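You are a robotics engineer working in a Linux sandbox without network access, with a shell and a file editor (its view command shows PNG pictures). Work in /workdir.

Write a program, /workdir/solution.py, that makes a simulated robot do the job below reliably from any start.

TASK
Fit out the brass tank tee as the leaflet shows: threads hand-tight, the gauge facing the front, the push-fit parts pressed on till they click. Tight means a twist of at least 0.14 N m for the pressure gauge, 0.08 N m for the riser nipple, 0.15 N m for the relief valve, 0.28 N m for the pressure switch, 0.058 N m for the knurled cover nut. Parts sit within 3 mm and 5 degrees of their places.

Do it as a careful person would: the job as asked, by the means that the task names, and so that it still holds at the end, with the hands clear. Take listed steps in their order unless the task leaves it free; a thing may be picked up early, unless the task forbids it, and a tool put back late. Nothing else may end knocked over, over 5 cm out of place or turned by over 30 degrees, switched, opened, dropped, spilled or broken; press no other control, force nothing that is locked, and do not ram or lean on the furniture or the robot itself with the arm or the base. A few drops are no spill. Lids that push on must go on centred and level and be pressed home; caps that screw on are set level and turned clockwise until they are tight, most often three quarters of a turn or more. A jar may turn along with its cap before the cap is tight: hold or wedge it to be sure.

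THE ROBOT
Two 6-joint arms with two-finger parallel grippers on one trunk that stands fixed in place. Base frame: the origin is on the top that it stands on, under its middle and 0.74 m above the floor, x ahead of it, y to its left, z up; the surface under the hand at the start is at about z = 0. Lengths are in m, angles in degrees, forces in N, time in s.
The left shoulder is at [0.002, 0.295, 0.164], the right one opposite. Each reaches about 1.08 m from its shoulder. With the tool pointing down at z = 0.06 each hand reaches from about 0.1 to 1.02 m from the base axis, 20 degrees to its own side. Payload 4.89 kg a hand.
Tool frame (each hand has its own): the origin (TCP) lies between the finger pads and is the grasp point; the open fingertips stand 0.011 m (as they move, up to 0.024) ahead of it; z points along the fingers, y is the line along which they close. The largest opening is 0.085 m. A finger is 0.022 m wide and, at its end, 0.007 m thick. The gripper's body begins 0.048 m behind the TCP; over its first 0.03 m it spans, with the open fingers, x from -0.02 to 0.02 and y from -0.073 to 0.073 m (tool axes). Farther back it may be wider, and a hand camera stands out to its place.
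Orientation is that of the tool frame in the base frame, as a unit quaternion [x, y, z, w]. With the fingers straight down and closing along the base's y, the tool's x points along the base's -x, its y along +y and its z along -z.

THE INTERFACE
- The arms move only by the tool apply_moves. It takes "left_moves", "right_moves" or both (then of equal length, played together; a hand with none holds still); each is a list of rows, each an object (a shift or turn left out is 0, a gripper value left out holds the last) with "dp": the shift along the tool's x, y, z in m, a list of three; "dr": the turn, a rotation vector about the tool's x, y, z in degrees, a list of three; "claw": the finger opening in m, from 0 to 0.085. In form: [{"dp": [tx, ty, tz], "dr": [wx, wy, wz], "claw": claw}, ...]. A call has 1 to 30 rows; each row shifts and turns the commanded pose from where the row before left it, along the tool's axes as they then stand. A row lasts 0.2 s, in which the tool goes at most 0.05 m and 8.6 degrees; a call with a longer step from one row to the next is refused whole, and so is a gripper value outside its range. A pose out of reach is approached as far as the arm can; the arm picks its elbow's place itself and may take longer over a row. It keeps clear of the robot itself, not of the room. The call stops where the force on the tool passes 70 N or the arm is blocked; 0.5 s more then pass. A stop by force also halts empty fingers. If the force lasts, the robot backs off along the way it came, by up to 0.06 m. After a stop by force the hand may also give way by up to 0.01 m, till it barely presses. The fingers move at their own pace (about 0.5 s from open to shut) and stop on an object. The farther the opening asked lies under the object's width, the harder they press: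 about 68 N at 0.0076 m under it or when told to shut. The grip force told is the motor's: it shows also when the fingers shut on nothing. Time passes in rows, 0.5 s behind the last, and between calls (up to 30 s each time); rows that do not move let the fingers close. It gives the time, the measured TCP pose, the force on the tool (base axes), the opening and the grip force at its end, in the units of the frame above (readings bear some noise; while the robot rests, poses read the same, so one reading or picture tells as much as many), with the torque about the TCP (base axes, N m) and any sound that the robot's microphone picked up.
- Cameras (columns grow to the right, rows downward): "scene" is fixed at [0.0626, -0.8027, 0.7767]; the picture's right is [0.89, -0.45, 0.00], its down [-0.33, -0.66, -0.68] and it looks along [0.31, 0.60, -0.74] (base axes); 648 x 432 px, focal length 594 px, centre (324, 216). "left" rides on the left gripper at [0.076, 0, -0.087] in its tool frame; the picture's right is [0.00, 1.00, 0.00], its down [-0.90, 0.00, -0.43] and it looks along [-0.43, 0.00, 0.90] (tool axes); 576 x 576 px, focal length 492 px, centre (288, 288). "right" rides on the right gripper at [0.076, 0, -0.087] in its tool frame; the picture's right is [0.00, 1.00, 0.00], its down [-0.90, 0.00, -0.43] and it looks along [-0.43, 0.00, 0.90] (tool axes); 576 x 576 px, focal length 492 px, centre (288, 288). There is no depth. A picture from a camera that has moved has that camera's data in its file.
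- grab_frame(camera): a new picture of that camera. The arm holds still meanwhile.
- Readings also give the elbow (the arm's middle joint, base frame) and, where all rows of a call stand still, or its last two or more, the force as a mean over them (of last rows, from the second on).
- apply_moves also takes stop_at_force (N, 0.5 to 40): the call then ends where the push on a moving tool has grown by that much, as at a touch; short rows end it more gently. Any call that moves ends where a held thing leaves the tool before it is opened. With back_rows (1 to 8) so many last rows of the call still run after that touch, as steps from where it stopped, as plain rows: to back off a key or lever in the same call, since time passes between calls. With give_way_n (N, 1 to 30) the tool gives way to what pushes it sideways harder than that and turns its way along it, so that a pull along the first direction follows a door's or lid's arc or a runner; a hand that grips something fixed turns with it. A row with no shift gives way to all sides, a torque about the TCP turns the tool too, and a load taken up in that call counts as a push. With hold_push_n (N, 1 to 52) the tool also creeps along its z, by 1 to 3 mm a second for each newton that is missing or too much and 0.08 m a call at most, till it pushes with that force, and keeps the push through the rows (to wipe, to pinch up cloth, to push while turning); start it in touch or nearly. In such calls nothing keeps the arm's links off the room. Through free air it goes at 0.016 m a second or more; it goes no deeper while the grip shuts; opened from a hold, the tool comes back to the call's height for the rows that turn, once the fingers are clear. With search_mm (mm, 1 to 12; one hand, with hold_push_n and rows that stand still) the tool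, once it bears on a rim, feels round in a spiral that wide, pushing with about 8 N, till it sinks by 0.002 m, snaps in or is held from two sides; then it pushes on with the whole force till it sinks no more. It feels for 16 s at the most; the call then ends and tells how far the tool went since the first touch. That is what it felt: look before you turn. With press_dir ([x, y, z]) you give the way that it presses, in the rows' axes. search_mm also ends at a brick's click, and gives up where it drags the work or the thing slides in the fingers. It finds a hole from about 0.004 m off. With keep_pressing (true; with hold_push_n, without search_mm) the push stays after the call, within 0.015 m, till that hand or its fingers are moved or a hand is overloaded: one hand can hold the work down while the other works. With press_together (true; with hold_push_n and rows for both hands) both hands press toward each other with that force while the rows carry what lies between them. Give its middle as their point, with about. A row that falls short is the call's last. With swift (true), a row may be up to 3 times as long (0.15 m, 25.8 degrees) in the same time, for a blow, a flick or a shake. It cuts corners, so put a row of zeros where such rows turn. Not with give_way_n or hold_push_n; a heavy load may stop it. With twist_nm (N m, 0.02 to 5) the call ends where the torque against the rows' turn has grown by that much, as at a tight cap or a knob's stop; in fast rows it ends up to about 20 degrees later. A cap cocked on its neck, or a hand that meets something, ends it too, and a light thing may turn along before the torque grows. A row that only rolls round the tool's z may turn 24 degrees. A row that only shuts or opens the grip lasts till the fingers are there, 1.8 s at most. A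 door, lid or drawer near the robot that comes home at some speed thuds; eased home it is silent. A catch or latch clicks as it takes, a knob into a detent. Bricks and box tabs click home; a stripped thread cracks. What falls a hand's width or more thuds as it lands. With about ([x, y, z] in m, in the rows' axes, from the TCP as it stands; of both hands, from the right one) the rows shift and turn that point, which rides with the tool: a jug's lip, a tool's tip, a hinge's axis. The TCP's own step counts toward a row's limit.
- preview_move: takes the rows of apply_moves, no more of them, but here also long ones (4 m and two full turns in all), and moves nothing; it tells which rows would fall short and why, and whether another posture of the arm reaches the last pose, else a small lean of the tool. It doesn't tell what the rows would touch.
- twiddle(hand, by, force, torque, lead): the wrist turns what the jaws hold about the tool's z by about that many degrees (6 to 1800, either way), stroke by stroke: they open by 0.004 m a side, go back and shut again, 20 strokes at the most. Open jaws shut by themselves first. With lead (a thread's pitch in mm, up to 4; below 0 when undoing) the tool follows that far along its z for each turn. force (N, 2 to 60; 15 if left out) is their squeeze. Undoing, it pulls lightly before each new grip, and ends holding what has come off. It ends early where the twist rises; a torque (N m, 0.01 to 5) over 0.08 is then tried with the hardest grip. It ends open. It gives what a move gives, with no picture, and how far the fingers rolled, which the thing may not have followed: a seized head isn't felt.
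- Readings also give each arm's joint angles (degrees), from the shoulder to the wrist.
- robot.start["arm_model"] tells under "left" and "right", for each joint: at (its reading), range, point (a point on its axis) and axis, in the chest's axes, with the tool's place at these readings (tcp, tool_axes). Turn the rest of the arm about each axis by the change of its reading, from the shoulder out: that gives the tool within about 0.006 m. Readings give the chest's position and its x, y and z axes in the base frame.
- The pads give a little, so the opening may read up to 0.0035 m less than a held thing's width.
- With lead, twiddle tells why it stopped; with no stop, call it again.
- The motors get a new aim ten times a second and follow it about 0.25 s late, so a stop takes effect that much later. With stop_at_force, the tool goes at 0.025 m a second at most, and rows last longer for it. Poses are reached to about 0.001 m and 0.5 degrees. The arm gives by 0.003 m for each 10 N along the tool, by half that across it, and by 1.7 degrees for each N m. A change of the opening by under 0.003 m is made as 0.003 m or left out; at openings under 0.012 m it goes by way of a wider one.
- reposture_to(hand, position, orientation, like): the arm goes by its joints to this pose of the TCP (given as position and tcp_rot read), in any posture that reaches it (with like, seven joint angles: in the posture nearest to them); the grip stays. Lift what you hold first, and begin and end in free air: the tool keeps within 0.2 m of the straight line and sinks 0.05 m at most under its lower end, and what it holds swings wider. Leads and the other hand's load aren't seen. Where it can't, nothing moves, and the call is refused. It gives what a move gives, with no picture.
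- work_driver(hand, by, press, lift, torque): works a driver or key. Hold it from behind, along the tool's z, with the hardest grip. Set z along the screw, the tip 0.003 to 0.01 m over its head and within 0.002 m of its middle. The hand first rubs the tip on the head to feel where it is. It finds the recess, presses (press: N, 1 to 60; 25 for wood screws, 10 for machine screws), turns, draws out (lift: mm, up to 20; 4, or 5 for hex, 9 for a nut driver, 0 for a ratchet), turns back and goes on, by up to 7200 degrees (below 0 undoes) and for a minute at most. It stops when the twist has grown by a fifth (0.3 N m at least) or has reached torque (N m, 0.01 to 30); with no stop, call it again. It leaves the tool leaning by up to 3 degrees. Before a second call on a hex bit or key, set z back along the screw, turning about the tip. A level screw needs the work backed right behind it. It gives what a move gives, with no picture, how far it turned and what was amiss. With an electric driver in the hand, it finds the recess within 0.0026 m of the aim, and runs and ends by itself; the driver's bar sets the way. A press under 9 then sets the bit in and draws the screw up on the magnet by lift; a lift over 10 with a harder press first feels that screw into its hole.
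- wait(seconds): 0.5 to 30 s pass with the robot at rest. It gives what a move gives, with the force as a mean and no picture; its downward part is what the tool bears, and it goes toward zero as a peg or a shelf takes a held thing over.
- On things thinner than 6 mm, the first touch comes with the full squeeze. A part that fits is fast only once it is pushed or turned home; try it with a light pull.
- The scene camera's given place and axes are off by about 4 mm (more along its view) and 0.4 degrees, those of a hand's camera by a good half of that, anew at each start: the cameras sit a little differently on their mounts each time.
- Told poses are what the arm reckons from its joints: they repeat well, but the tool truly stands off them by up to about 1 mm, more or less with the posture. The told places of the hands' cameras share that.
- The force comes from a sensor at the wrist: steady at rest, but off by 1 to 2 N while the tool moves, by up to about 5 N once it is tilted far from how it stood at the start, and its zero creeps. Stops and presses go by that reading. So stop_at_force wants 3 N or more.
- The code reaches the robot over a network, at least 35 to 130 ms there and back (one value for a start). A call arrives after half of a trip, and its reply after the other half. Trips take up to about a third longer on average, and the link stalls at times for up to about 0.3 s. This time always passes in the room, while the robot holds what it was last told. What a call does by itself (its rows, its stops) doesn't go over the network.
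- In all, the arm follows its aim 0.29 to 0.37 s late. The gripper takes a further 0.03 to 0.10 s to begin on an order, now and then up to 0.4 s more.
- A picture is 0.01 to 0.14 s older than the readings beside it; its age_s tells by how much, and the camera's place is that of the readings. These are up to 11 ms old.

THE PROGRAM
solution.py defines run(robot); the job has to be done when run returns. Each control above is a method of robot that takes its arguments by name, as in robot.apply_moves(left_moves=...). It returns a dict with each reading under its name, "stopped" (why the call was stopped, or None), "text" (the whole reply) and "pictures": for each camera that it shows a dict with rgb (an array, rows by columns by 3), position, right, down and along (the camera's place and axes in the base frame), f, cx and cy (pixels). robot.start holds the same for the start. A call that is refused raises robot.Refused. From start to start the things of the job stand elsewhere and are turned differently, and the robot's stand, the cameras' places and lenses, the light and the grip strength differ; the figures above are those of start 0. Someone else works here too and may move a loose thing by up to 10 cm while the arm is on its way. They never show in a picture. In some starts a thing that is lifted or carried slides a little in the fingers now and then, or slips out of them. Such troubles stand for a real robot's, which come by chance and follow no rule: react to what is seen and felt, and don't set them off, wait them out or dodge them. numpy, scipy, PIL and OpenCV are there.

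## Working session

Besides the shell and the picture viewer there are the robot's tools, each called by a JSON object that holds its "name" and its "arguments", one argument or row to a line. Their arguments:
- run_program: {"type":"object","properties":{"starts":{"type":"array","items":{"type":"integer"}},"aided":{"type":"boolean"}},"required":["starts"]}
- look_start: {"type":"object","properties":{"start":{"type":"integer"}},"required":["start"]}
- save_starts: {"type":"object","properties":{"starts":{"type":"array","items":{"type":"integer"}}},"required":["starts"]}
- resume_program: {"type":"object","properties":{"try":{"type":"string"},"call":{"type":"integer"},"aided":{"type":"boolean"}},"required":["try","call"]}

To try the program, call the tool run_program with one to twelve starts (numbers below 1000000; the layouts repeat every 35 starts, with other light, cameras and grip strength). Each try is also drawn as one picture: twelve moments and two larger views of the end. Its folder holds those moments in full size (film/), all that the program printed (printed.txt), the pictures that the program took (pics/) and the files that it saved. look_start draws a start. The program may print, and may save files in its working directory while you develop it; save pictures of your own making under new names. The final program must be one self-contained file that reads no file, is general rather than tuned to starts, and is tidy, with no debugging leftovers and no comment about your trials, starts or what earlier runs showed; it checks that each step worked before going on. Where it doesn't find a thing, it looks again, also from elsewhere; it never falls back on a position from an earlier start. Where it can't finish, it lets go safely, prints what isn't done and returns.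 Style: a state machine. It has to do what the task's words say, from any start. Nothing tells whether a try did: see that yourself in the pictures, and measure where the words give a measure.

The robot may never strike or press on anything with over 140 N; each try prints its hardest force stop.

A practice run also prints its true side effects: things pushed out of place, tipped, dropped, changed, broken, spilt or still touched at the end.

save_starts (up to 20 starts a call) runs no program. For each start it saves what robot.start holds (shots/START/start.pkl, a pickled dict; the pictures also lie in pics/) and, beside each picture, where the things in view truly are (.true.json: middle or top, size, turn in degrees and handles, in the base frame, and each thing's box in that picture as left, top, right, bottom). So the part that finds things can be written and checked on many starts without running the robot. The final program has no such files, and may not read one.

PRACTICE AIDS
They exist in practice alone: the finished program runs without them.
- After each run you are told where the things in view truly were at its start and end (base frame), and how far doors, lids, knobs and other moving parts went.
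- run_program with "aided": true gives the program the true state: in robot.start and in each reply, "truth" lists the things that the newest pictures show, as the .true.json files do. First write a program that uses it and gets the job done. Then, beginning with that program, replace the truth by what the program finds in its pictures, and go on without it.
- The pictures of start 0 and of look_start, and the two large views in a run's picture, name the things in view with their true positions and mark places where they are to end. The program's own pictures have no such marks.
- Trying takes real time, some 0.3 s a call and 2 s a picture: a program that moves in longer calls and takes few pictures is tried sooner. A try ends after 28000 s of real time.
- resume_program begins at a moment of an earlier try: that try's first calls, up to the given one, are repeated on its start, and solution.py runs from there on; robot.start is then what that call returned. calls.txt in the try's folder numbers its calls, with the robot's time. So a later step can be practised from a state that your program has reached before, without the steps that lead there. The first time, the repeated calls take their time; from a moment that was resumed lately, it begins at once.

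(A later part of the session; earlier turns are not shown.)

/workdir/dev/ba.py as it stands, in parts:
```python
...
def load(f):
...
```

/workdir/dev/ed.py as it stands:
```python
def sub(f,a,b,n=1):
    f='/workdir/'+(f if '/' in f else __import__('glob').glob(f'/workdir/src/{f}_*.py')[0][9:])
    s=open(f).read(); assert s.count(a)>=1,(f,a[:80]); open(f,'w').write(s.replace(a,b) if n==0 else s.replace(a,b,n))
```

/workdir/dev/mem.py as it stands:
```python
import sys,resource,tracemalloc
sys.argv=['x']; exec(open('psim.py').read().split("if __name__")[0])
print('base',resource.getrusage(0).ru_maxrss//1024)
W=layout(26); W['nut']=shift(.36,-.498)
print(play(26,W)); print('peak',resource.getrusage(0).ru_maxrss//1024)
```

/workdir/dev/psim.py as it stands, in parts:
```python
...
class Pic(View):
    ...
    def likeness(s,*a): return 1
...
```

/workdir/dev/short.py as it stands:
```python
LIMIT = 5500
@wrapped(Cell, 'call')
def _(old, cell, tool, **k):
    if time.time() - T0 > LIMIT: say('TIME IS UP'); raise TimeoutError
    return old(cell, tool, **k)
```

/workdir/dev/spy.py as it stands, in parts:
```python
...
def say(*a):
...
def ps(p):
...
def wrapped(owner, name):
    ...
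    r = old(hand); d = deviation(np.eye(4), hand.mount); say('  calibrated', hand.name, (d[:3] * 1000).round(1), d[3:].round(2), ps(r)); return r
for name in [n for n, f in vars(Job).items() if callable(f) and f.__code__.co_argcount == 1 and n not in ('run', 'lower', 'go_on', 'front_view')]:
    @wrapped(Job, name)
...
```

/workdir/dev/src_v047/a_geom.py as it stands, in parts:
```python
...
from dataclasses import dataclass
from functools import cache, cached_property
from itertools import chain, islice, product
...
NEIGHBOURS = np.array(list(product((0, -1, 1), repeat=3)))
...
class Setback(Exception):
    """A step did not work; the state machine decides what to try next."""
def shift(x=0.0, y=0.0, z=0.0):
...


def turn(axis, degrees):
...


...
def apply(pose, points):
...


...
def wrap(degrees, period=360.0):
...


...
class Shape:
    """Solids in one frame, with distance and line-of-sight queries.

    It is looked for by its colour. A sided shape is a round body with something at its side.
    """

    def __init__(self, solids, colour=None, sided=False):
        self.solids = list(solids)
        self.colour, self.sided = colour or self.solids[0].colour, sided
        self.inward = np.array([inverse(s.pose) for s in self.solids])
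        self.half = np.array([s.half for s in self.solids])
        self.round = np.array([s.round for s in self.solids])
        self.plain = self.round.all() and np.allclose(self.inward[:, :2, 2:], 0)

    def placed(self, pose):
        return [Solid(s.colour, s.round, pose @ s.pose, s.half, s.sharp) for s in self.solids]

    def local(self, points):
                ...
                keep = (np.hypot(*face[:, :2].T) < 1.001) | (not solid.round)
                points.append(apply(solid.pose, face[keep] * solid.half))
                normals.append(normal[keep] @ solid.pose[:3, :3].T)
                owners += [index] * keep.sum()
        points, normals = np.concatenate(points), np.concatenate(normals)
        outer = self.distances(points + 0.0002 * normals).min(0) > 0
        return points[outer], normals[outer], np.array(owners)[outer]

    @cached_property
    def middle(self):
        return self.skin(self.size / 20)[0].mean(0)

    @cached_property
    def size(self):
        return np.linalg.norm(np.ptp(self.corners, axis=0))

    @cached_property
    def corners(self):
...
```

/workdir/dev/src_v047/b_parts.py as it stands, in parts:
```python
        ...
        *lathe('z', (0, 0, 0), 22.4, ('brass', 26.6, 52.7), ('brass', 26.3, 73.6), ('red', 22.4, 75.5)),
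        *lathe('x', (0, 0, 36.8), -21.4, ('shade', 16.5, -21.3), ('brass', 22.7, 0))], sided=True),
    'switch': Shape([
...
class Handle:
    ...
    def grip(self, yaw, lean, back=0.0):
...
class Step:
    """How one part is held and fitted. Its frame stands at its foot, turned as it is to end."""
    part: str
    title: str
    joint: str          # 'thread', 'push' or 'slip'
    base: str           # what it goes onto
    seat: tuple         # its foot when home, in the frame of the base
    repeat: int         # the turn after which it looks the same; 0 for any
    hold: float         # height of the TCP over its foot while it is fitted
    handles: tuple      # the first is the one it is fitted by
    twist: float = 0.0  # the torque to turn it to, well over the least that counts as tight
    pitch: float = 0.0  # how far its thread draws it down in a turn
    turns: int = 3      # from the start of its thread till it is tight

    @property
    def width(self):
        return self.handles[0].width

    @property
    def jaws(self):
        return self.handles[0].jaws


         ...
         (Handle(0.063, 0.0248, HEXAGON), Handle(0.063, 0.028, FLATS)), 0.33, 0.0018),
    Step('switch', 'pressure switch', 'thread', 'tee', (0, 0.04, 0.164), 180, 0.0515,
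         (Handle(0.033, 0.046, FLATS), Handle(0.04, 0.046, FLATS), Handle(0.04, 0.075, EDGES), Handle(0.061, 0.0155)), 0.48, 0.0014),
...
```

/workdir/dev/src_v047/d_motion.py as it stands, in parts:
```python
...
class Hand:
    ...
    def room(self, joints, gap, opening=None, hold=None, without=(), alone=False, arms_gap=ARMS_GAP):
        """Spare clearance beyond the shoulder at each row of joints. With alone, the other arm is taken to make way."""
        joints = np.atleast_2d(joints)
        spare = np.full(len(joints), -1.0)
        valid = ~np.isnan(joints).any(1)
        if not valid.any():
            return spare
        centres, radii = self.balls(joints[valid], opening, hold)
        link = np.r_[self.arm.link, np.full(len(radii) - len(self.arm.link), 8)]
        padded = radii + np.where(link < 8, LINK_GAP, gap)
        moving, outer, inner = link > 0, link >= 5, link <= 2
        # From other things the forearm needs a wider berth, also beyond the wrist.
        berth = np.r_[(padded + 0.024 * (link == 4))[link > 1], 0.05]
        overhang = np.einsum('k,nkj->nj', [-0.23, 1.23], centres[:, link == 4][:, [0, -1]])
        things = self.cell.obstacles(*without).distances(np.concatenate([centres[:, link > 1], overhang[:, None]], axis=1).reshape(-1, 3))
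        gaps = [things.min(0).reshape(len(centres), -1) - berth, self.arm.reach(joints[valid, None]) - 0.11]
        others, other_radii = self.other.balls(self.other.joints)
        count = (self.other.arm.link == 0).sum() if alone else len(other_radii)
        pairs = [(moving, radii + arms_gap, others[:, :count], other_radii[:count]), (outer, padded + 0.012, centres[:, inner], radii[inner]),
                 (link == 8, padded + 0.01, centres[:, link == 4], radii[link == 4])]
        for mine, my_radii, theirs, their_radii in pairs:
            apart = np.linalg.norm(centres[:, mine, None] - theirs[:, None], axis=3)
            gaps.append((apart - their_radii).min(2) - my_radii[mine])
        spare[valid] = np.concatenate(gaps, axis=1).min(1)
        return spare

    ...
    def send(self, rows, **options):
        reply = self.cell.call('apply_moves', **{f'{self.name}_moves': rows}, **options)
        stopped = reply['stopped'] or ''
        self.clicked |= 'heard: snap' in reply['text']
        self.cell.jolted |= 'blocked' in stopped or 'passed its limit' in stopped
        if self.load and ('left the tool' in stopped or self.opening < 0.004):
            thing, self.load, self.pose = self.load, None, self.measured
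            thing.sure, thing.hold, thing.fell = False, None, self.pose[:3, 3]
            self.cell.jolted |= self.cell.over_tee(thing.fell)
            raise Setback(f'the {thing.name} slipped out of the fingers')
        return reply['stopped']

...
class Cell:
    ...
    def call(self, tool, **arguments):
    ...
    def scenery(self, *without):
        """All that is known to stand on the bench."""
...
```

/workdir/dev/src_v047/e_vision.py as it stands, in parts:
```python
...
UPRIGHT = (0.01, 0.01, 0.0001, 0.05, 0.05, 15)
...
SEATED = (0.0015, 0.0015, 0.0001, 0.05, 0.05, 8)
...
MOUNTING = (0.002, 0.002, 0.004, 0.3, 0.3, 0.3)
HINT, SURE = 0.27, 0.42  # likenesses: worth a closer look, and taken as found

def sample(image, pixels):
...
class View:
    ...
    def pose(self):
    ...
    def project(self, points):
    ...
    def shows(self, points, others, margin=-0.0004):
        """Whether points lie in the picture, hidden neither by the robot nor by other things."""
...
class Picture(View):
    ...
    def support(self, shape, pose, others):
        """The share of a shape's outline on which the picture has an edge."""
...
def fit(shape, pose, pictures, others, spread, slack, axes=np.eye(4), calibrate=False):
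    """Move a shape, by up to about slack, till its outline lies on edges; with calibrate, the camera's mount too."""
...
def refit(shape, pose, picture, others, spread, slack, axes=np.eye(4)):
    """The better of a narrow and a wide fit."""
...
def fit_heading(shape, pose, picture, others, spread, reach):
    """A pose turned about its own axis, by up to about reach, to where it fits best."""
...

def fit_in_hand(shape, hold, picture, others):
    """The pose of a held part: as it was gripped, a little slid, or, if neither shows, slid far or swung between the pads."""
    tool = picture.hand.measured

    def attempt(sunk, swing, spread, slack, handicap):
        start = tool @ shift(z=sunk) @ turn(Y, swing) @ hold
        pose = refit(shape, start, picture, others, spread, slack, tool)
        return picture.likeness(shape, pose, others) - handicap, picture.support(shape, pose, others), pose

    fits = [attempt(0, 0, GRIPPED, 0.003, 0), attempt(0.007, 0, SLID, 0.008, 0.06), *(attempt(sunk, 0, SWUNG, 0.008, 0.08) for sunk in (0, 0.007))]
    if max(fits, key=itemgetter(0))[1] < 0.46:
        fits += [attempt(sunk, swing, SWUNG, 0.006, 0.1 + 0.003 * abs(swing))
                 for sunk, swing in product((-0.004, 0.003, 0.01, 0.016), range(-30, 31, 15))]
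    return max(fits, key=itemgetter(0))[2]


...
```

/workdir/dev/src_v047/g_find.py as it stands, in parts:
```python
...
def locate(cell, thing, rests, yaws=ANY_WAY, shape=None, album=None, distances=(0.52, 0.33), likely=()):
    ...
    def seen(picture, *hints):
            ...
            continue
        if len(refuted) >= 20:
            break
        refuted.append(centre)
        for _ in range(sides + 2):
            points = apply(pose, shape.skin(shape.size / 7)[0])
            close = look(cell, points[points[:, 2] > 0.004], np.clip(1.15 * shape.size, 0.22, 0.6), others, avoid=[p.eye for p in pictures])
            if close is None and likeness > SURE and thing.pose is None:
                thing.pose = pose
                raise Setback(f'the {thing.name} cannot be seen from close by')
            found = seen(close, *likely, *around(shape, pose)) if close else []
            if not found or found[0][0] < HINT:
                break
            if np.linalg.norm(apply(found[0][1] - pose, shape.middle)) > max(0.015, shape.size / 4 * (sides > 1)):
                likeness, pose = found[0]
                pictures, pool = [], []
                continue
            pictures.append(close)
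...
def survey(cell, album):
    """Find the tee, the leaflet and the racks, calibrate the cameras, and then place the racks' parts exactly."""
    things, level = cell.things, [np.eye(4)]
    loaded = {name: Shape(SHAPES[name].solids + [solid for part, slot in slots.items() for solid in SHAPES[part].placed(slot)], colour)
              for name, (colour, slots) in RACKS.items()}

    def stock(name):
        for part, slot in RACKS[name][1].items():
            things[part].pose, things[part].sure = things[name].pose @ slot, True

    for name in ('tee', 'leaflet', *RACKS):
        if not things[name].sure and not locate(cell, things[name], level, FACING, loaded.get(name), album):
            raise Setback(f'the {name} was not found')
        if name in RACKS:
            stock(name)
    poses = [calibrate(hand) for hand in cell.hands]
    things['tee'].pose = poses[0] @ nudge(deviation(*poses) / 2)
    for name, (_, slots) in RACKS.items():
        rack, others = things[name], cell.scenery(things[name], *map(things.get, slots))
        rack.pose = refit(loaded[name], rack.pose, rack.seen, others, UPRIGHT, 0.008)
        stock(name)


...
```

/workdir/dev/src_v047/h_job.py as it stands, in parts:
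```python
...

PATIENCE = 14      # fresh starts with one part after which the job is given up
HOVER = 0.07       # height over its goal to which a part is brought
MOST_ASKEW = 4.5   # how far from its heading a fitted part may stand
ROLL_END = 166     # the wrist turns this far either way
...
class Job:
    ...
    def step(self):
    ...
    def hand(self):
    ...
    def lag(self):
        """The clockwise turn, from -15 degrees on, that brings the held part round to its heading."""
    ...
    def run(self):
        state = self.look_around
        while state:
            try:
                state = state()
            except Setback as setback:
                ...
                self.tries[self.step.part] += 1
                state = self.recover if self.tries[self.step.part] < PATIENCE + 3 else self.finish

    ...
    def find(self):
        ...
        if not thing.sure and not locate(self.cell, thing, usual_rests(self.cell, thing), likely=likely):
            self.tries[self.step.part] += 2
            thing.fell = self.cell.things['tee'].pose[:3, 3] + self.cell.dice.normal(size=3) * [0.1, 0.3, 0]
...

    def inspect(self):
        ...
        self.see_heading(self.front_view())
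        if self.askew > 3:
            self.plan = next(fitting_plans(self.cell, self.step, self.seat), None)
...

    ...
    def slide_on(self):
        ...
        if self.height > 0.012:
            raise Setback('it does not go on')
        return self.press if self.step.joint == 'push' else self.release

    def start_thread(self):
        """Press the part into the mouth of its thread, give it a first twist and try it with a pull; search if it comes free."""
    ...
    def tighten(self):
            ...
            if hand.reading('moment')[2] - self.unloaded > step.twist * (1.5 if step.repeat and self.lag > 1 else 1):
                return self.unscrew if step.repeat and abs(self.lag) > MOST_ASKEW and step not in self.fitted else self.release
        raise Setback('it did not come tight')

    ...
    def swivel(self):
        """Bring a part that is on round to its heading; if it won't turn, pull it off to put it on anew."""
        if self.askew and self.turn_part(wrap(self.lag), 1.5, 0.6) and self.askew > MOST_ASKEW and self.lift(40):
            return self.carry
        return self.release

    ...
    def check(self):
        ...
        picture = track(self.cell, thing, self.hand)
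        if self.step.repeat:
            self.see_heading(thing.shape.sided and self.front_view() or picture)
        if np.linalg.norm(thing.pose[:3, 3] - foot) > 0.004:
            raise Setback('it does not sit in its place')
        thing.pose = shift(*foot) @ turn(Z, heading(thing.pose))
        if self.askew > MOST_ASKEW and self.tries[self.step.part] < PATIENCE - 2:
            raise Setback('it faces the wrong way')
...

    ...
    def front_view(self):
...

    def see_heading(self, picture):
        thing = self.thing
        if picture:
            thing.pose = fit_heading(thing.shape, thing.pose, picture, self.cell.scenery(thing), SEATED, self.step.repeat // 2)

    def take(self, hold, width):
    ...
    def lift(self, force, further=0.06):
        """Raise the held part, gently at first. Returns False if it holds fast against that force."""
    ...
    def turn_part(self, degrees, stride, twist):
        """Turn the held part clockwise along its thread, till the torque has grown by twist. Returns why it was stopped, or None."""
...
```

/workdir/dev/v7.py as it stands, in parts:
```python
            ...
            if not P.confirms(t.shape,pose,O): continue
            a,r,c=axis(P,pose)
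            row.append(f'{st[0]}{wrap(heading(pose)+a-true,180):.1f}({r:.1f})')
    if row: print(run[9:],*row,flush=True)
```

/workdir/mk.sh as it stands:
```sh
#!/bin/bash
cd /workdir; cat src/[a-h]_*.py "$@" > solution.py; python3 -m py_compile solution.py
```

```bash
cd /workdir/dev; cat > p48.py <<'E'
from ed import sub
# memory
sub('d', """        joints = np.atleast_2d(joints)
        spare = np.full(len(joints), -1.0)
""", """        joints = np.atleast_2d(joints)
        if len(joints) > 32:
            return np.concatenate([self.room(rows, gap, opening, hold, without, alone, arms_gap) for rows in np.array_split(joints, 2)])
        spare = np.full(len(joints), -1.0)
""")
sub('e', """    @cached_property
    def tints(self):""", """    @property
    @lru_cache(6)
    def tints(self):""")
sub('a', "import cache, cached_property", "import cache, cached_property, lru_cache")
# label
sub('a', """    It is looked for by its colour. A sided shape is a round body with something at its side.
    \"\"\"

    def __init__(self, solids, colour=None, sided=False):
        self.solids = list(solids)
        self.colour, self.sided = colour or self.solids[0].colour, sided
""", """    It is looked for by its colour. A sided shape is a round body with something at its side;
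    a labelled one has a line of writing on its top that runs along its y.
    \"\"\"

    def __init__(self, solids, colour=None, sided=False, labelled=False):
        self.solids = list(solids)
        self.colour, self.sided, self.labelled = colour or self.solids[0].colour, sided, labelled
""")
sub('b', "('brass', 22.7, 0))], sided=True)", "('brass', 22.7, 0))], sided=True, labelled=True)")
sub('e', "HINT, SURE = 0.27", """LABEL = np.array([(x, y, 0) for x, y in product(np.linspace(-0.0095, 0.0095, 39), repeat=2) if np.hypot(x, y) < 0.0096])
HINT, SURE = 0.27""")
sub('e', """def fit_in_hand(""", """def fit_label(shape, pose, picture, others):
    \"\"\"An upright pose turned till the pale writing on its top runs as it should; as it was if none shows.\"\"\"
    blue = sample(picture.image[..., 2], picture.project(apply(pose, LABEL + shape.corners[:, 2].max() * Z)))
    ink = np.clip(np.interp(blue, np.percentile(blue, (60, 96)), (-0.25, 0.75)), 1e-6, 1)
    elongations = []
    for _ in range(2):
        (thin, long), axes = np.linalg.eigh(np.cov(LABEL[:, :2].T, aweights=ink))
        across = LABEL[:, :2] @ axes[:, 0]
        ink = np.where(np.abs(across - np.average(across, weights=ink)) < 0.003, ink, 1e-6)
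        elongations.append(np.sqrt(long / thin))
    if elongations[0] < 2.3:
        return pose
    ahead = pose @ turn(Z, wrap(np.degrees(np.arctan2(axes[1, 0], axes[0, 0])) - 0.7, 180))
    either = [ahead, ahead @ turn(Z, 180)]
    return either[np.argmax([picture.support(shape, way, others) + picture.likeness(shape, way, others) for way in either] - np.array([0, 0.06]))]


def fit_in_hand(""")
sub('g', """    thing.pose = pose
    return picture""", """    thing.pose = fit_label(shape, pose, picture, others) if shape.labelled and pose[2, 2] > 0.99 else pose
    return picture""")
sub('g', """        rack.pose = refit(loaded[name], rack.pose, rack.seen, others, UPRIGHT, 0.008)
""", """        fits = [fit(loaded[name], shift(*step) @ rack.pose, [rack.seen], others, UPRIGHT, 0.004) for step in 0.005 * NEIGHBOURS[::3]]
        rack.pose = fits[np.argmax([rack.seen.support(loaded[name], pose, others) for pose in fits])]
""")
sub('h', """        if picture:
            thing.pose = fit_heading(thing.shape, thing.pose, picture, self.cell.scenery(thing), SEATED, self.step.repeat // 2)
""", """        if picture and thing.shape.labelled:
            thing.pose = fit_label(thing.shape, fit(thing.shape, thing.pose, [picture], others, SEATED, 0.003), picture, others)
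        elif picture:
            thing.pose = fit_heading(thing.shape, thing.pose, picture, others, SEATED, self.step.repeat // 2)
""")
sub('h', """    def see_heading(self, picture):
        thing = self.thing
""", """    def see_heading(self, picture):
        thing, others = self.thing, self.cell.scenery(self.thing)
""")
sub('h', """        if self.step.repeat:
            self.see_heading(thing.shape.sided and self.front_view() or picture)
""", """        if self.step.repeat:
            self.see_heading(self.step.part == 'valve' and self.front_view() or picture)
""")
# headings
sub('h', "MOST_ASKEW = 4.5   # how far from its heading a fitted part may stand", "ASKEW = 3          # so far from its heading, a part is worth putting right\nMOST_ASKEW = 4     # and so far it may stand at the most")
sub('h', "if self.askew > 3:", "if self.askew > ASKEW:")
sub('h', "abs(self.lag) > MOST_ASKEW and step not in", "abs(self.lag) > ASKEW and step not in")
sub('h', """        if self.askew and self.turn_part(wrap(self.lag), 1.5, 0.6) and self.askew > MOST_ASKEW and self.lift(40):
            return self.carry
""", """        stuck = self.askew and self.turn_part(wrap(self.lag), 1.5, 0.6)
        if stuck and self.askew > ASKEW and self.step not in self.fitted and self.lift(40):
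            return self.carry
""")
sub('h', """            raise Setback('it does not go on')
""", """            raise Setback('it does not go on')
        if self.step.repeat and abs(self.lag) > 1:
            self.turn_part(self.lag, 1.5, 0.4)
""")
sub('h', "self.tries[self.step.part] < PATIENCE - 2:", "self.tries[self.step.part] < PATIENCE / 2:")
sub('d', "self.cell.jolted |= 'blocked' in stopped or 'passed its limit' in stopped", "self.cell.jolted |= not options and ('blocked' in stopped or 'passed its limit' in stopped)")
sub('h', "PATIENCE = 14 ", "PATIENCE = 24 ")
sub('h', "self.tries[self.step.part] += 2", "self.tries[self.step.part] += 5")
sub('h', "state = self.recover if self.tries[self.step.part] < PATIENCE + 3 else self.finish", "state = self.recover if self.tries[self.step.part] < PATIENCE + 6 else self.finish")
sub('b', "180, 0.0515,", "180, 0.048,")
E
python3 p48.py; sed -i 's/^for name in \[n for n/@wrapped(G, "fit_label")\ndef _(old, shape, pose, picture, others):\n    p = old(shape, pose, picture, others); say("    label", picture.n, f"{heading(pose):.1f} ->", ps(p), tr("relief")); return p\n&/' spy.py
sed -e 's/a,r,c=axis(P,pose)/a=heading(fit_label(t.shape,pose,P,O))-heading(pose)/; s/-true,180):.1f}({r:.1f})/-true):.1f}/; s/04\[0-7\]/04[67]/' v7.py > v9.py; (timeout 500 python3 v9.py 0 & timeout 500 python3 v9.py 1; wait); cat ps.sh; grep -n "def world\|def play\|__name__" -A3 psim.py | head -40
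```

```text
350 p-0.3 p-0.1 c-0.5
357 p-1.1 p0.2 p-0.3 p-0.4 c0.1
358 p-0.3 p-0.2 c0.1
359 p-0.7 p0.5 c0.3
360 p0.3 p0.3 c0.5
361 p-1.2 p0.3 c0.8
362 p-1.2 p0.0 c0.3
363 p-2.2 p0.1 c-0.1
365 p-1.3 p-0.3 c-0.3 c-0.1
366 p0.2 p0.0 c-0.3 c-0.0 i0.1 i-0.2
368 p0.7 p1.4 c0.1 c0.4
369 p-0.1 p0.1 c-0.7 c-0.1
371 p-1.1 p0.4 c0.4 c0.6 i0.3
373 p-1.9 p0.7 c0.3 c-0.0
374 p-0.0 p0.4 c-0.6 c-0.2
378 p0.3 p-0.1 c0.4 c0.7 p0.6 p0.6 c0.6 c0.4
382 p-0.1 p-0.3 c-0.7 c-0.6
375 p-0.7 p0.6 c0.4 c0.5 p-0.5 p179.8 c0.2 c-179.6 p0.1 p0.3 c-0.7 c-0.2 p0.1 p0.2 c0.9 c0.6 p0.1 p-0.2 c-0.8 c-0.7 p-0.5 p-0.5 c-0.2 c0.5
381 p0.1 p-0.0 c0.1 c-0.0
#!/bin/bash
# ps.sh layouts...   (two at a time)
cd /workdir/dev; printf "%s\n" "$@" | xargs -P2 -n1 python3 psim.py 2>&1 | sort -V | uniq | tail -${N:-36} | sed -E 's/Not done.*/FAIL/; s/np.float64//; s/ for the (left|right) arm//g; s/\[valve . move 30\]//' | cut -c1-${W:-260}
85:            s.now=state.__name__; t=time.time()
86-            try: state=state()
87-            except Setback as e:
88-                LOGS.append(f'{s.step.part}/{s.now}: {e}'); s.tries[s.step.part]+=1
--
93:def play(i,W):
94-    LOGS.clear(); r=Fake(i,W); t=time.time(); r.job=job=J(r); globals()['JOB']=job
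95-    try: job.run()
96-    except AssertionError as e: LOGS.append(f'{job.now} {job.step.part} {e}')
--
99:def world(a):
100-    rng=np.random.default_rng(int(a.lstrip('r'))); i=int(a.lstrip('r'))%35; W=layout(i)
101-    for k in('cover','nut','cap','valve'):
102-        if k not in W or a[0]=='r': scatter(W,k,rng,SHAPES[k].rests[1] if k=='valve' else None,gap=.04)
--
104:if __name__=='__main__':
105-    for a in ARGS: print(a,play(*world(a)),flush=True)
```

```bash
cd /workdir/dev; sed -i 's/^W=layout(26).*/_,W=world("26")/' mem.py; (timeout 200 python3 mem.py 2>&1 | cut -c1-200) & timeout 400 python3 psim.py 34 9 r101 2>&1 | cut -c1-200; wait; cd ..; ./mk.sh dev/spy.py dev/short.py
```

```text
Traceback (most recent call last):
  File "/workdir/dev/psim.py", line 105, in <module>
    for a in ARGS: print(a,play(*world(a)),flush=True)
                           ~~~~^^^^^^^^^^^
  File "/workdir/dev/psim.py", line 95, in play
    try: job.run()
         ~~~~~~~^^
  File "/workdir/dev/psim.py", line 86, in run
    try: state=state()
               ~~~~~^^
  File "/workdir/src/h_job.py", line 79, in look_around
    survey(self.cell, self.album)
    ~~~~~~^^^^^^^^^^^^^^^^^^^^^^^
  File "/workdir/src/g_find.py", line 150, in survey
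    fits = [fit(loaded[name], shift(*step) @ rack.pose, [rack.seen], others, UPRIGHT, 0.004) for step in 0.005 * NEIGHBOURS[::3]]
            ~~~^^^^^^^^^^^^^^^^^^^^^^^^^^^^^^^^^^^^^^^^^^^^^^^^^^^^^^^^^^^^^^^^^^^^^^^^^^^^^
  File "/workdir/src/e_vision.py", line 184, in fit
    points, ways = picture.outline(shape, fitted, others)
                   ^^^^^^^^^^^^^^^
AttributeError: 'Pic' object has no attribute 'outline'
base 92
Traceback (most recent call last):
  File "/workdir/dev/mem.py", line 5, in <module>
    print(play(26,W)); print('peak',resource.getrusage(0).ru_maxrss//1024)
          ~~~~^^^^^^
  File "<string>", line 95, in play
  File "<string>", line 86, in run
  File "/workdir/src/h_job.py", line 79, in look_around
    survey(self.cell, self.album)
    ~~~~~~^^^^^^^^^^^^^^^^^^^^^^^
  File "/workdir/src/g_find.py", line 150, in survey
    fits = [fit(loaded[name], shift(*step) @ rack.pose, [rack.seen], others, UPRIGHT, 0.004) for step in 0.005 * NEIGHBOURS[::3]]
            ~~~^^^^^^^^^^^^^^^^^^^^^^^^^^^^^^^^^^^^^^^^^^^^^^^^^^^^^^^^^^^^^^^^^^^^^^^^^^^^^
  File "/workdir/src/e_vision.py", line 184, in fit
    points, ways = picture.outline(shape, fitted, others)
                   ^^^^^^^^^^^^^^^
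AttributeError: 'Pic' object has no attribute 'outline'
```

{"name": "run_program", "arguments": {
  "starts": [384,394,411,387,390,398,403,413],
  "aided": true
}}

```text
start 384: the program ran to its end; ended at 1299 s after 563 calls; force stops 0; side effects: none; picture: runs/048_start384/film.png
truly, at the start (base frame, m): switch cover middle [0.454, -0.455, 0.026], turned 38.0 degrees; pressure gauge middle [0.267, 0.24, 0.067], turned -90.0 degrees; relief valve middle [0.423, 0.24, 0.067], turned -90.0 degrees; riser nipple middle [0.346, 0.24, 0.057], turned -90.0 degrees; pressure switch middle [0.296, -0.34, 0.064], turned -90.0 degrees; knurled cover nut middle [0.22, -0.18, 0.008], turned 20.0 degrees; push-fit ball valve middle [0.466, 0.032, 0.019], turned -23.0 degrees; blue pipe stub middle [0.411, -0.34, 0.061], turned -90.0 degrees; push-fit end cap middle [0.191, 0.086, 0.016], turned -58.0 degrees; leaflet middle [0.64, -0.04, 0.133], turned -82.0 degrees
truly, at the end (base frame, m): switch cover middle [0.316, -0.01, 0.218], turned 91.0 degrees; relief valve middle [0.313, -0.095, 0.109], turned -90.0 degrees; pressure switch middle [0.316, -0.01, 0.208], turned 91.0 degrees; push-fit ball valve middle [0.308, -0.175, 0.124], turned -90.0 degrees; blue pipe stub middle [0.316, -0.175, 0.195], turned -46.0 degrees; push-fit end cap middle [0.316, -0.175, 0.241], turned -56.0 degrees
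All parts are fitted.

start 394: the program ran to its end; ended at 1472 s after 596 calls; force stops 0; side effects: none; picture: runs/048_start394/film.png
truly, at the start (base frame, m): switch cover middle [0.489, -0.53, 0.026], turned -117.0 degrees; relief valve middle [0.423, 0.19, 0.067], turned -90.0 degrees; riser nipple middle [0.346, 0.19, 0.057], turned -90.0 degrees; pressure switch middle [0.296, -0.39, 0.064], turned -90.0 degrees; knurled cover nut middle [0.188, -0.313, 0.008], turned -122.0 degrees; push-fit ball valve middle [0.394, 0.105, 0.019], turned -162.0 degrees; blue pipe stub middle [0.411, -0.39, 0.061], turned -90.0 degrees; push-fit end cap middle [0.093, 0.015, 0.016], turned 22.0 degrees; leaflet middle [0.572, -0.094, 0.133], turned -94.0 degrees
truly, at the end (base frame, m): switch cover middle [0.317, -0.06, 0.218], turned 90.0 degrees; pressure gauge middle [0.316, 0.025, 0.11], turned -90.0 degrees; relief valve middle [0.313, -0.145, 0.109], turned -90.0 degrees; riser nipple middle [0.316, -0.06, 0.122], turned -135.0 degrees; pressure switch middle [0.316, -0.06, 0.208], turned 90.0 degrees; knurled cover nut middle [0.316, -0.06, 0.252], turned -119.0 degrees; push-fit ball valve middle [0.308, -0.225, 0.124], turned -91.0 degrees; blue pipe stub middle [0.316, -0.225, 0.195], turned -46.0 degrees; push-fit end cap middle [0.316, -0.225, 0.241], turned 129.0 degrees
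All parts are fitted.

start 411: the program ran to its end; ended at 1563 s after 625 calls; force stops 0; side effects: none; picture: runs/048_start411/film.png
truly, at the start (base frame, m): pressure gauge middle [0.217, 0.19, 0.067], turned -90.0 degrees; relief valve middle [0.373, 0.19, 0.067], turned -90.0 degrees; riser nipple middle [0.296, 0.19, 0.057], turned -90.0 degrees; pressure switch middle [0.246, -0.39, 0.064], turned -90.0 degrees; knurled cover nut middle [0.36, -0.498, 0.008], turned 113.0 degrees; push-fit ball valve middle [0.493, 0.329, 0.019], turned -25.0 degrees; blue pipe stub middle [0.361, -0.39, 0.061], turned -90.0 degrees; push-fit end cap middle [0.454, 0.275, 0.016], turned 1.0 degrees; leaflet middle [0.514, -0.13, 0.133], turned -80.0 degrees
truly, at the end (base frame, m): switch cover middle [0.266, -0.061, 0.218], turned -89.0 degrees; pressure gauge middle [0.267, 0.025, 0.11], turned -90.0 degrees; relief valve middle [0.263, -0.145, 0.109], turned -90.0 degrees; riser nipple middle [0.266, -0.06, 0.122], turned -135.0 degrees; pressure switch middle [0.266, -0.06, 0.208], turned -89.0 degrees; push-fit ball valve middle [0.258, -0.225, 0.124], turned -91.0 degrees; blue pipe stub middle [0.266, -0.225, 0.195], turned -45.0 degrees; push-fit end cap middle [0.266, -0.225, 0.241], turned -62.0 degrees
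ball valve: the valve slipped out of the fingers
ball valve: the valve slipped out of the fingers
end cap: the cap is no longer where it was
All parts are fitted.

start 387: the program ran to its end; ended at 1354 s after 559 calls; force stops 0; side effects: none; picture: runs/048_start387/film.png
truly, at the start (base frame, m): switch cover middle [0.042, -0.16, 0.026], turned 55.0 degrees; pressure gauge middle [0.216, 0.19, 0.067], turned -90.0 degrees; relief valve middle [0.373, 0.19, 0.067], turned -90.0 degrees; riser nipple middle [0.296, 0.19, 0.057], turned -90.0 degrees; push-fit ball valve middle [0.121, 0.037, 0.019], turned 169.0 degrees; push-fit end cap middle [0.291, 0.308, 0.016], turned -51.0 degrees; leaflet middle [0.601, -0.069, 0.133], turned -74.0 degrees
truly, at the end (base frame, m): switch cover middle [0.267, -0.06, 0.218], turned 90.0 degrees; pressure gauge middle [0.266, 0.025, 0.11], turned -90.0 degrees; relief valve middle [0.263, -0.145, 0.109], turned -90.0 degrees; riser nipple middle [0.266, -0.06, 0.122], turned -135.0 degrees; pressure switch middle [0.266, -0.06, 0.208], turned -90.0 degrees; knurled cover nut middle [0.266, -0.06, 0.252], turned -161.0 degrees; push-fit ball valve middle [0.258, -0.225, 0.124], turned -90.0 degrees; push-fit end cap middle [0.266, -0.225, 0.241], turned -111.0 degrees
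All parts are fitted.

start 390: the program ran to its end; ended at 1536 s after 637 calls; force stops 0; side effects: none; picture: runs/048_start390/film.png
truly, at the start (base frame, m): switch cover middle [0.504, -0.587, 0.026], turned 156.0 degrees; pressure gauge middle [0.216, 0.09, 0.067], turned -90.0 degrees; relief valve middle [0.373, 0.09, 0.067], turned -90.0 degrees; riser nipple middle [0.296, 0.09, 0.057], turned -90.0 degrees; push-fit ball valve middle [0.111, -0.007, 0.019], turned -155.0 degrees; blue pipe stub middle [0.361, -0.49, 0.061], turned -90.0 degrees; push-fit end cap middle [0.34, 0.173, 0.016], turned 136.0 degrees; leaflet middle [0.499, -0.219, 0.133], turned -99.0 degrees
truly, at the end (base frame, m): switch cover middle [0.267, -0.16, 0.218], turned -89.0 degrees; pressure gauge middle [0.267, -0.075, 0.11], turned -90.0 degrees; relief valve middle [0.263, -0.245, 0.109], turned -90.0 degrees; riser nipple middle [0.266, -0.16, 0.122], turned -135.0 degrees; pressure switch middle [0.266, -0.16, 0.208], turned -89.0 degrees; knurled cover nut middle [0.266, -0.16, 0.252], turned -82.0 degrees; push-fit ball valve middle [0.258, -0.325, 0.124], turned -91.0 degrees; blue pipe stub middle [0.266, -0.325, 0.195], turned -46.0 degrees; push-fit end cap middle [0.266, -0.325, 0.241], turned 45.0 degrees; leaflet middle [0.499, -0.219, 0.133], turned -99.0 degrees
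ball valve: the left arm did not get there: out of reach
All parts are fitted.

start 398: the program ran to its end; ended at 1434 s after 581 calls; force stops 0; side effects: none; picture: runs/048_start398/film.png
truly, at the start (base frame, m): switch cover middle [0.434, -0.549, 0.026], turned -174.0 degrees; pressure gauge middle [0.266, 0.14, 0.067], turned -90.0 degrees; relief valve middle [0.423, 0.14, 0.067], turned -90.0 degrees; riser nipple middle [0.346, 0.14, 0.057], turned -90.0 degrees; pressure switch middle [0.296, -0.44, 0.064], turned -90.0 degrees; push-fit ball valve middle [0.192, 0.315, 0.019], turned 85.0 degrees; blue pipe stub middle [0.411, -0.44, 0.061], turned -90.0 degrees; push-fit end cap middle [0.091, 0.007, 0.016], turned 59.0 degrees; leaflet middle [0.563, -0.145, 0.133], turned -71.0 degrees
truly, at the end (base frame, m): switch cover middle [0.315, -0.11, 0.218], turned -90.0 degrees; pressure gauge middle [0.317, -0.025, 0.11], turned -90.0 degrees; relief valve middle [0.313, -0.195, 0.109], turned -90.0 degrees; pressure switch middle [0.316, -0.11, 0.208], turned 91.0 degrees; knurled cover nut middle [0.316, -0.11, 0.252], turned 172.0 degrees; push-fit ball valve middle [0.308, -0.275, 0.124], turned -91.0 degrees; blue pipe stub middle [0.316, -0.275, 0.195], turned -46.0 degrees; push-fit end cap middle [0.316, -0.275, 0.241], turned 175.0 degrees
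switch cover: the cover is no longer where it was
ball valve: the valve slipped out of the fingers
All parts are fitted.

start 403: the program ran to its end; ended at 1661 s after 656 calls; force stops 0; side effects: none; picture: runs/048_start403/film.png
truly, at the start (base frame, m): switch cover middle [0.381, -0.318, 0.026], turned -110.0 degrees; pressure gauge middle [0.216, 0.09, 0.067], turned -90.0 degrees; relief valve middle [0.373, 0.09, 0.067], turned -90.0 degrees; riser nipple middle [0.296, 0.09, 0.057], turned -90.0 degrees; pressure switch middle [0.246, -0.49, 0.064], turned -90.0 degrees; knurled cover nut middle [0.123, -0.548, 0.008], turned -122.0 degrees; blue pipe stub middle [0.361, -0.49, 0.061], turned -90.0 degrees; push-fit end cap middle [0.31, 0.175, 0.016], turned 57.0 degrees; leaflet middle [0.577, -0.291, 0.133], turned -87.0 degrees
truly, at the end (base frame, m): switch cover middle [0.267, -0.161, 0.218], turned -90.0 degrees; pressure gauge middle [0.267, -0.075, 0.11], turned -90.0 degrees; relief valve middle [0.263, -0.245, 0.109], turned -90.0 degrees; riser nipple middle [0.266, -0.16, 0.122], turned -135.0 degrees; pressure switch middle [0.266, -0.16, 0.208], turned 90.0 degrees; knurled cover nut middle [0.266, -0.16, 0.252], turned -35.0 degrees; push-fit ball valve middle [0.258, -0.325, 0.124], turned -90.0 degrees; blue pipe stub middle [0.266, -0.325, 0.195], turned -40.0 degrees; push-fit end cap middle [0.266, -0.325, 0.241], turned -17.0 degrees; leaflet middle [0.577, -0.291, 0.133], turned -87.0 degrees
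ball valve: the valve slipped out of the fingers
ball valve: the valve is no longer where it was
All parts are fitted.

start 413: the program ran to its end; ended at 1517 s after 616 calls; force stops 0; side effects: none; picture: runs/048_start413/film.png
truly, at the start (base frame, m): switch cover middle [0.002, -0.28, 0.026], turned 166.0 degrees; pressure gauge middle [0.217, 0.19, 0.067], turned -90.0 degrees; relief valve middle [0.373, 0.19, 0.067], turned -90.0 degrees; riser nipple middle [0.296, 0.19, 0.057], turned -90.0 degrees; push-fit ball valve middle [0.334, 0.28, 0.019], turned -11.0 degrees; blue pipe stub middle [0.361, -0.39, 0.061], turned -90.0 degrees; push-fit end cap middle [0.383, 0.288, 0.016], turned 10.0 degrees; leaflet middle [0.569, 0.012, 0.133], turned -87.0 degrees
truly, at the end (base frame, m): switch cover middle [0.266, -0.06, 0.218], turned 91.0 degrees; pressure gauge middle [0.267, 0.025, 0.11], turned -90.0 degrees; relief valve middle [0.263, -0.145, 0.109], turned -90.0 degrees; pressure switch middle [0.266, -0.06, 0.208], turned -89.0 degrees; knurled cover nut middle [0.266, -0.06, 0.252], turned 119.0 degrees; push-fit ball valve middle [0.258, -0.225, 0.124], turned -92.0 degrees; blue pipe stub middle [0.266, -0.225, 0.195], turned -45.0 degrees; push-fit end cap middle [0.266, -0.225, 0.241], turned 118.0 degrees
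end cap: the cap slipped out of the fingers
end cap: the cap slipped out of the fingers
All parts are fitted.
```

```bash
cd /workdir; grep -h -o "heard: [a-z ]*" runs/048*/log.txt | sort | uniq -c; grep -B8 -A8 "did not get there" runs/048_start390/log.txt | grep -v "^    see" | cut -c1-420; for r in runs/048*; do python3 - $r <<'E'
import sys,re
L=open(sys.argv[1]+'/log.txt').read().split('\n'); out=[]
for i,l in enumerate(L):
    m=re.match(r'release (gauge|nipple|relief|switch|nut) .*real=(\d+) lag(\S+) h(\S+)',l)
    if m: out.append(f"{m[1]} M{re.search(r' M(\S+)',L[i-1])[1]} lag{m[3] if m[1] not in ('nipple','nut') else ''} h{m[4]}")
print(sys.argv[1][-3:],*out,re.findall(r'real=(\d+)','\n'.join(L))[-1],sep=' | ')
E
done; sed -n 1,84p dev/psim.py | grep -n "refit\|fit_\|class Pic" 
```

```text
     24 heard: snap
      1 heard: thud
set_down valve left t=1328 real=1555 lag0.1 h49.6 w0.0340
    . l {'stop_at_force': 4} p[0.5564, 0.1444, 0.074] r73.8 F[0.0, 0.2, -0.2] M0.11 w0.034 the force on the tool changed by as much 
    fit 81 L0.58 s0.64 [2.2 1.6 0. ] [-0.   0.  -0.6] [567.4 155.3   0.2] y119.4 up[-0.  0.  1.] true [0.569, 0.145, 0.041] y119 t0 z0.0
find valve left t=1337 real=1566 
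choose_grip valve None t=1337 real=1566 
  plan True grip [ 1.4 -1.4 77.2] y-45.0 up[ 0.17  0.   -0.98] goal [ 266.9 -324.1   83. ] y0.0 up[0. 0. 1.]
pick valve right t=1337 real=1567 
    !! ["left hand out of reach, approached as far as the arm can: row 3 (row 3: the arm would meet the robot's body; short by 0.028 m and 6.0 degrees)"] [51.9, 11.0, 0.0, 110.3, 125.2, 151.6, 76.5] [-34.6, -19.7, 0.0, 104.6, 84.8, 90.2, 0.0] 0.0524
SETBACK pick the left arm did not get there: out of reach w0.052 true [0.569, 0.145, 0.041] y119 t0 z0.0
recover valve right t=1346 real=1578 
find valve right t=1347 real=1579 
choose_grip valve None t=1347 real=1579 
  plan True grip [ 4.2  1.1 78. ] y15.0 up[ 0.34  0.   -0.94] goal [ 266.9 -324.1   83. ] y0.0 up[0. 0. 1.]
pick valve right t=1347 real=1579 
    fit 82 L0.30 s0.42 [-0.4  0.7  0. ] [-0.  -0.  -0.4] [567.  156.    0.2] y119.0 up[-0.  0.  1.] true [0.569, 0.145, 0.041] y119 t0 z0.0
    fit 83 L0.35 s0.45 [-1.9 -1.5 -0. ] [ 0.  -0.  -0.4] [565.1 154.5   0.2] y118.6 up[-0.  0.  1.] true [0.569, 0.145, 0.041] y119 t0 z0.0
carry valve right t=1388 real=1626 lag119.0 h-7.4 w0.0336
384 | gauge M0.49 lag-0.8 h1.5 | nipple M0.22 lag h2.2 | relief M0.51 lag-0.6 h1.1 | switch M0.55 lag0.7 h1.6 | nut M0.17 lag h1.8 | 1533
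387 | gauge M0.58 lag-0.7 h1.2 | nipple M0.2 lag h2.4 | relief M0.52 lag0.0 h1.7 | switch M0.54 lag-0.4 h2.4 | nut M0.11 lag h2.2 | 1612
390 | gauge M0.5 lag-0.0 h2.2 | nipple M0.22 lag h1.8 | relief M0.5 lag-0.1 h2.2 | switch M0.55 lag0.8 h2.1 | nut M0.14 lag h1.5 | 1794
394 | gauge M0.53 lag-0.5 h1.6 | nipple M0.19 lag h1.8 | relief M0.69 lag-1.1 h2.4 | switch M0.55 lag-0.5 h1.8 | nut M0.13 lag h1.7 | 1729
398 | gauge M0.53 lag-0.3 h1.6 | nipple M0.24 lag h1.5 | relief M0.5 lag-0.6 h2.0 | switch M0.52 lag0.5 h2.6 | nut M0.21 lag h1.7 | 1699
403 | gauge M0.45 lag-0.3 h1.5 | nipple M0.19 lag h2.2 | relief M0.71 lag-0.8 h2.2 | switch M0.52 lag-0.3 h2.5 | nut M0.13 lag h1.0 | 2059
411 | gauge M0.65 lag-0.5 h0.9 | nipple M0.24 lag h1.5 | relief M0.47 lag-0.5 h2.3 | switch M0.52 lag0.8 h2.6 | nut M0.13 lag h1.8 | 1919
413 | gauge M0.5 lag0.2 h1.0 | nipple M0.21 lag h2.0 | relief M0.37 lag-0.2 h2.1 | switch M0.51 lag0.9 h2.0 | nut M0.17 lag h2.2 | 1801
58:class Pic(View):
67:m.Picture,m.locate,m.track,m.refit=Pic,f_locate,lambda *a:0,lambda sh,p,*a:p
68:m.fit_in_hand=lambda sh,hold,pic,o:pic.hand.measured@hold
69:m.fit_heading=lambda sh,p,*a:p
```

```bash
cd /workdir; for r in runs/0[234]*; do grep -h "SETBACK.*slipped" $r/log.txt 2>/dev/null | sed -E 's/.*the ([a-z]+) slipped.*/\1/' | uniq; done | sort | uniq -c; grep -l "the \(nipple\|pipe\|cover\|gauge\|relief\|nut\) slipped" runs/0[234]*/log.txt | while read f; do echo $f $(grep -o "the [a-z]* slipped" $f | awk '{print $2}') "|" $(tail -1 $(dirname $f)/printed.txt | cut -c1-60); done; cat dev/drop.py; awk 'length>140' src/*.py | wc -l;  awk 'length>120' src/*.py | wc -l; which black ruff flake8 pyflakes pycodestyle autopep8 yapf; python3 --version
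```

```text
      4 cap
      6 cover
      3 gauge
      2 nipple
      3 nut
      1 pipe
      1 relief
      4 switch
     13 valve
runs/027_start108/log.txt cover | Not done: switch cover, knurled cover nut, ball valve, blue
runs/027_start48/log.txt nut | Not done: knurled cover nut, ball valve, blue pipe, end cap
runs/030_start48/log.txt cover | Not done: switch cover, knurled cover nut, ball valve, blue
runs/038_start45/log.txt gauge nipple relief switch cover nut valve pipe cap | All parts are fitted.
runs/038_start50/log.txt gauge | TimeoutError
runs/041_start214/log.txt nut valve valve | All parts are fitted.
runs/041_start44/log.txt cover | Not done: switch cover, knurled cover nut, ball valve, blue
runs/041_start63/log.txt cover cover | Not done: switch cover, knurled cover nut, ball valve, blue
runs/044_start358/log.txt nipple | Not done: riser nipple, relief valve, pressure switch, switc
runs/045_start350/log.txt gauge | Not done: pressure gauge, riser nipple, relief valve, pressu
runs/047_start371/log.txt cover | All parts are fitted.

# practice drops: each part is let go once on its way, then found and stood up again
PATIENCE = 7; LIMIT = 5000; DROPPED = set(); FIT = set(); SKIP = set(); RNG = []
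@wrapped(Cell, 'call')
def _(old, cell, tool, **k):
    if time.time() - T0 > LIMIT: say('TIME IS UP'); raise TimeoutError
    return old(cell, tool, **k)
@wrapped(Hand, 'run')
def _(old, hand, legs):
    if hand.load and hand.load.name not in DROPPED and legs:
        RNG[:] = RNG or [np.random.default_rng(int(abs(hand.cell.robot.start['right_position'][0]) * 1e4) + SEED)]
        DROPPED.add(hand.load.name); cut = RNG[0].integers(1, sum(map(len, legs)) + 1); part = []
        for leg in legs:
            if cut > 0: part.append(leg[:cut]); cut -= len(leg)
        old(hand, part); say('DROP', hand.load.name, ps(hand.pose))
        load, hand.load = hand.load, None; hand.grip(hand.opening + 0.012); hand.cell.call('wait', seconds=1); hand.load = load; hand.grip(0)
        return
    return old(hand, legs)
@wrapped(Job, 'pick')
def _(old, job):
    if job.plan.final and job.step.part in DROPPED and job.step.part not in FIT:
        say('RECOVERED', job.step.part, job.tries[job.step.part], ps(job.thing.pose), tr(job.step.part)); return skip(job)
    return old(job)
def skip(job):
    job.steps.pop(0); job.tried = []
    return job.find if job.steps else job.finish
@wrapped(Job, 'find')
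def _(old, job):
    if job.step.part in SKIP: return skip(job)
    if job.tries[job.step.part] >= PATIENCE:
        say('GAVE UP', job.step.part, tr(job.step.part)); return skip(job)
    return old(job)
def seat(job):
    step, T = job.step, np.eye(4)
    while True:
        T = shift(*step.seat) @ T
        if step.base == 'tee': return job.cell.things['tee'].pose @ T
        step = next(s for s in STEPS if s.part == step.base)
Job.seat = property(seat); SEED = 0
@wrapped(G, 'agreed')
def _(old, shape, poses, pictures, others):
    t = time.time(); r = old(shape, poses, pictures, others)
    say('    agreed', [p.n for p in pictures], [f'{l:.2f} {ps(p)}' for l, p in r[:2]], f'{time.time() - t:.1f}s'); return r
13
98
Python 3.13.15which: no black in (/usr/local/sbin:/usr/local/bin:/usr/sbin:/usr/bin:/sbin:/bin)
which: no ruff in (/usr/local/sbin:/usr/local/bin:/usr/sbin:/usr/bin:/sbin:/bin)
which: no flake8 in (/usr/local/sbin:/usr/local/bin:/usr/sbin:/usr/bin:/sbin:/bin)
which: no pyflakes in (/usr/local/sbin:/usr/local/bin:/usr/sbin:/usr/bin:/sbin:/bin)
which: no pycodestyle in (/usr/local/sbin:/usr/local/bin:/usr/sbin:/usr/bin:/sbin:/bin)
which: no autopep8 in (/usr/local/sbin:/usr/local/bin:/usr/sbin:/usr/bin:/sbin:/bin)
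which: no yapf in (/usr/local/sbin:/usr/local/bin:/usr/sbin:/usr/bin:/sbin:/bin)
```

```bash
cd /workdir/dev; sed -i 's/^m.fit_heading=lambda sh,p,\*a:p/m.fit_heading=m.fit_label=m.fit=lambda sh,p,*a:p; Pic.support=lambda *a:1/' psim.py; sed -n 58,66p psim.py | cut -c1-160; cat > drop.py <<'E'

# practice drops: each part is let go once on its way; the job then goes on as usual
LIMIT = 9000; DROPPED = set(); RNG = []; OPEN = []; WHICH = None
@wrapped(Cell, 'call')
def _(old, cell, tool, **k):
    if time.time() - T0 > LIMIT: say('TIME IS UP'); raise TimeoutError
    if OPEN and tool == 'apply_moves':
        rows = k.get('left_moves') or k['right_moves']; rows[max(0, len(rows) - 4)]['claw'] = OPEN.pop()
    return old(cell, tool, **k)
@wrapped(Hand, 'run')
def _(old, hand, legs):
    if hand.load and hand.load.name not in DROPPED and legs and (WHICH is None or hand.load.name in WHICH):
        RNG[:] = RNG or [np.random.default_rng(int(hand.cell.robot.start['pictures']['left']['rgb'].sum()))]
        DROPPED.add(hand.load.name); cut = RNG[0].integers(1, sum(map(len, legs)) + 1); part = []
        for leg in legs:
            if cut > 0: part.append(leg[:cut]); cut -= len(leg)
        tail = part[-1][-8:]; part[-1] = part[-1][:-8]
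        old(hand, [p for p in part if len(p)])
        load, hand.load = hand.load, None; OPEN.append(min(0.085, hand.opening + 0.012)); old(hand, [tail]); say('DROP', load.name, ps(hand.pose))
        hand.cell.call('wait', seconds=1); hand.load = load; hand.grip(0)
        return
    return old(hand, legs)
@wrapped(G, 'agreed')
def _(old, shape, poses, pictures, others):
    t = time.time(); r = old(shape, poses, pictures, others)
    say('    agreed', [p.n for p in pictures], [f'{l:.2f} {ps(p)}' for l, p in r[:2]], f'{time.time() - t:.1f}s'); return r
E
(timeout 300 python3 mem.py 2>&1 | tail -3| cut -c1-200); cd ..; ./mk.sh dev/spy.py dev/drop.py
```

```text
class Pic(View):
    def __init__(s,hand,data=None): super().__init__(hand,hand.joints)
    def likeness(s,*a): return 1
    confirms=likeness
def f_locate(cell,thing,rests,yaws=None,shape=None,album=None,distances=None,likely=()):
    shape=shape or thing.shape; pose=cell.robot.W[thing.name]; pts=apply(pose,shape.skin(shape.size/7)[0])
    close=m.look(cell,pts[pts[:,2]>.004],np.clip(1.15*shape.size,.22,.6),cell.scenery(thing)); thing.pose=pose
    if close is None: raise Setback(f'no look at {thing.name}')
    thing.sure=True; thing.seen=close; return True
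base 92
t509 cpu26 slow(8, 'pick') [cover r 10] [valve l move 30]
peak 156
```

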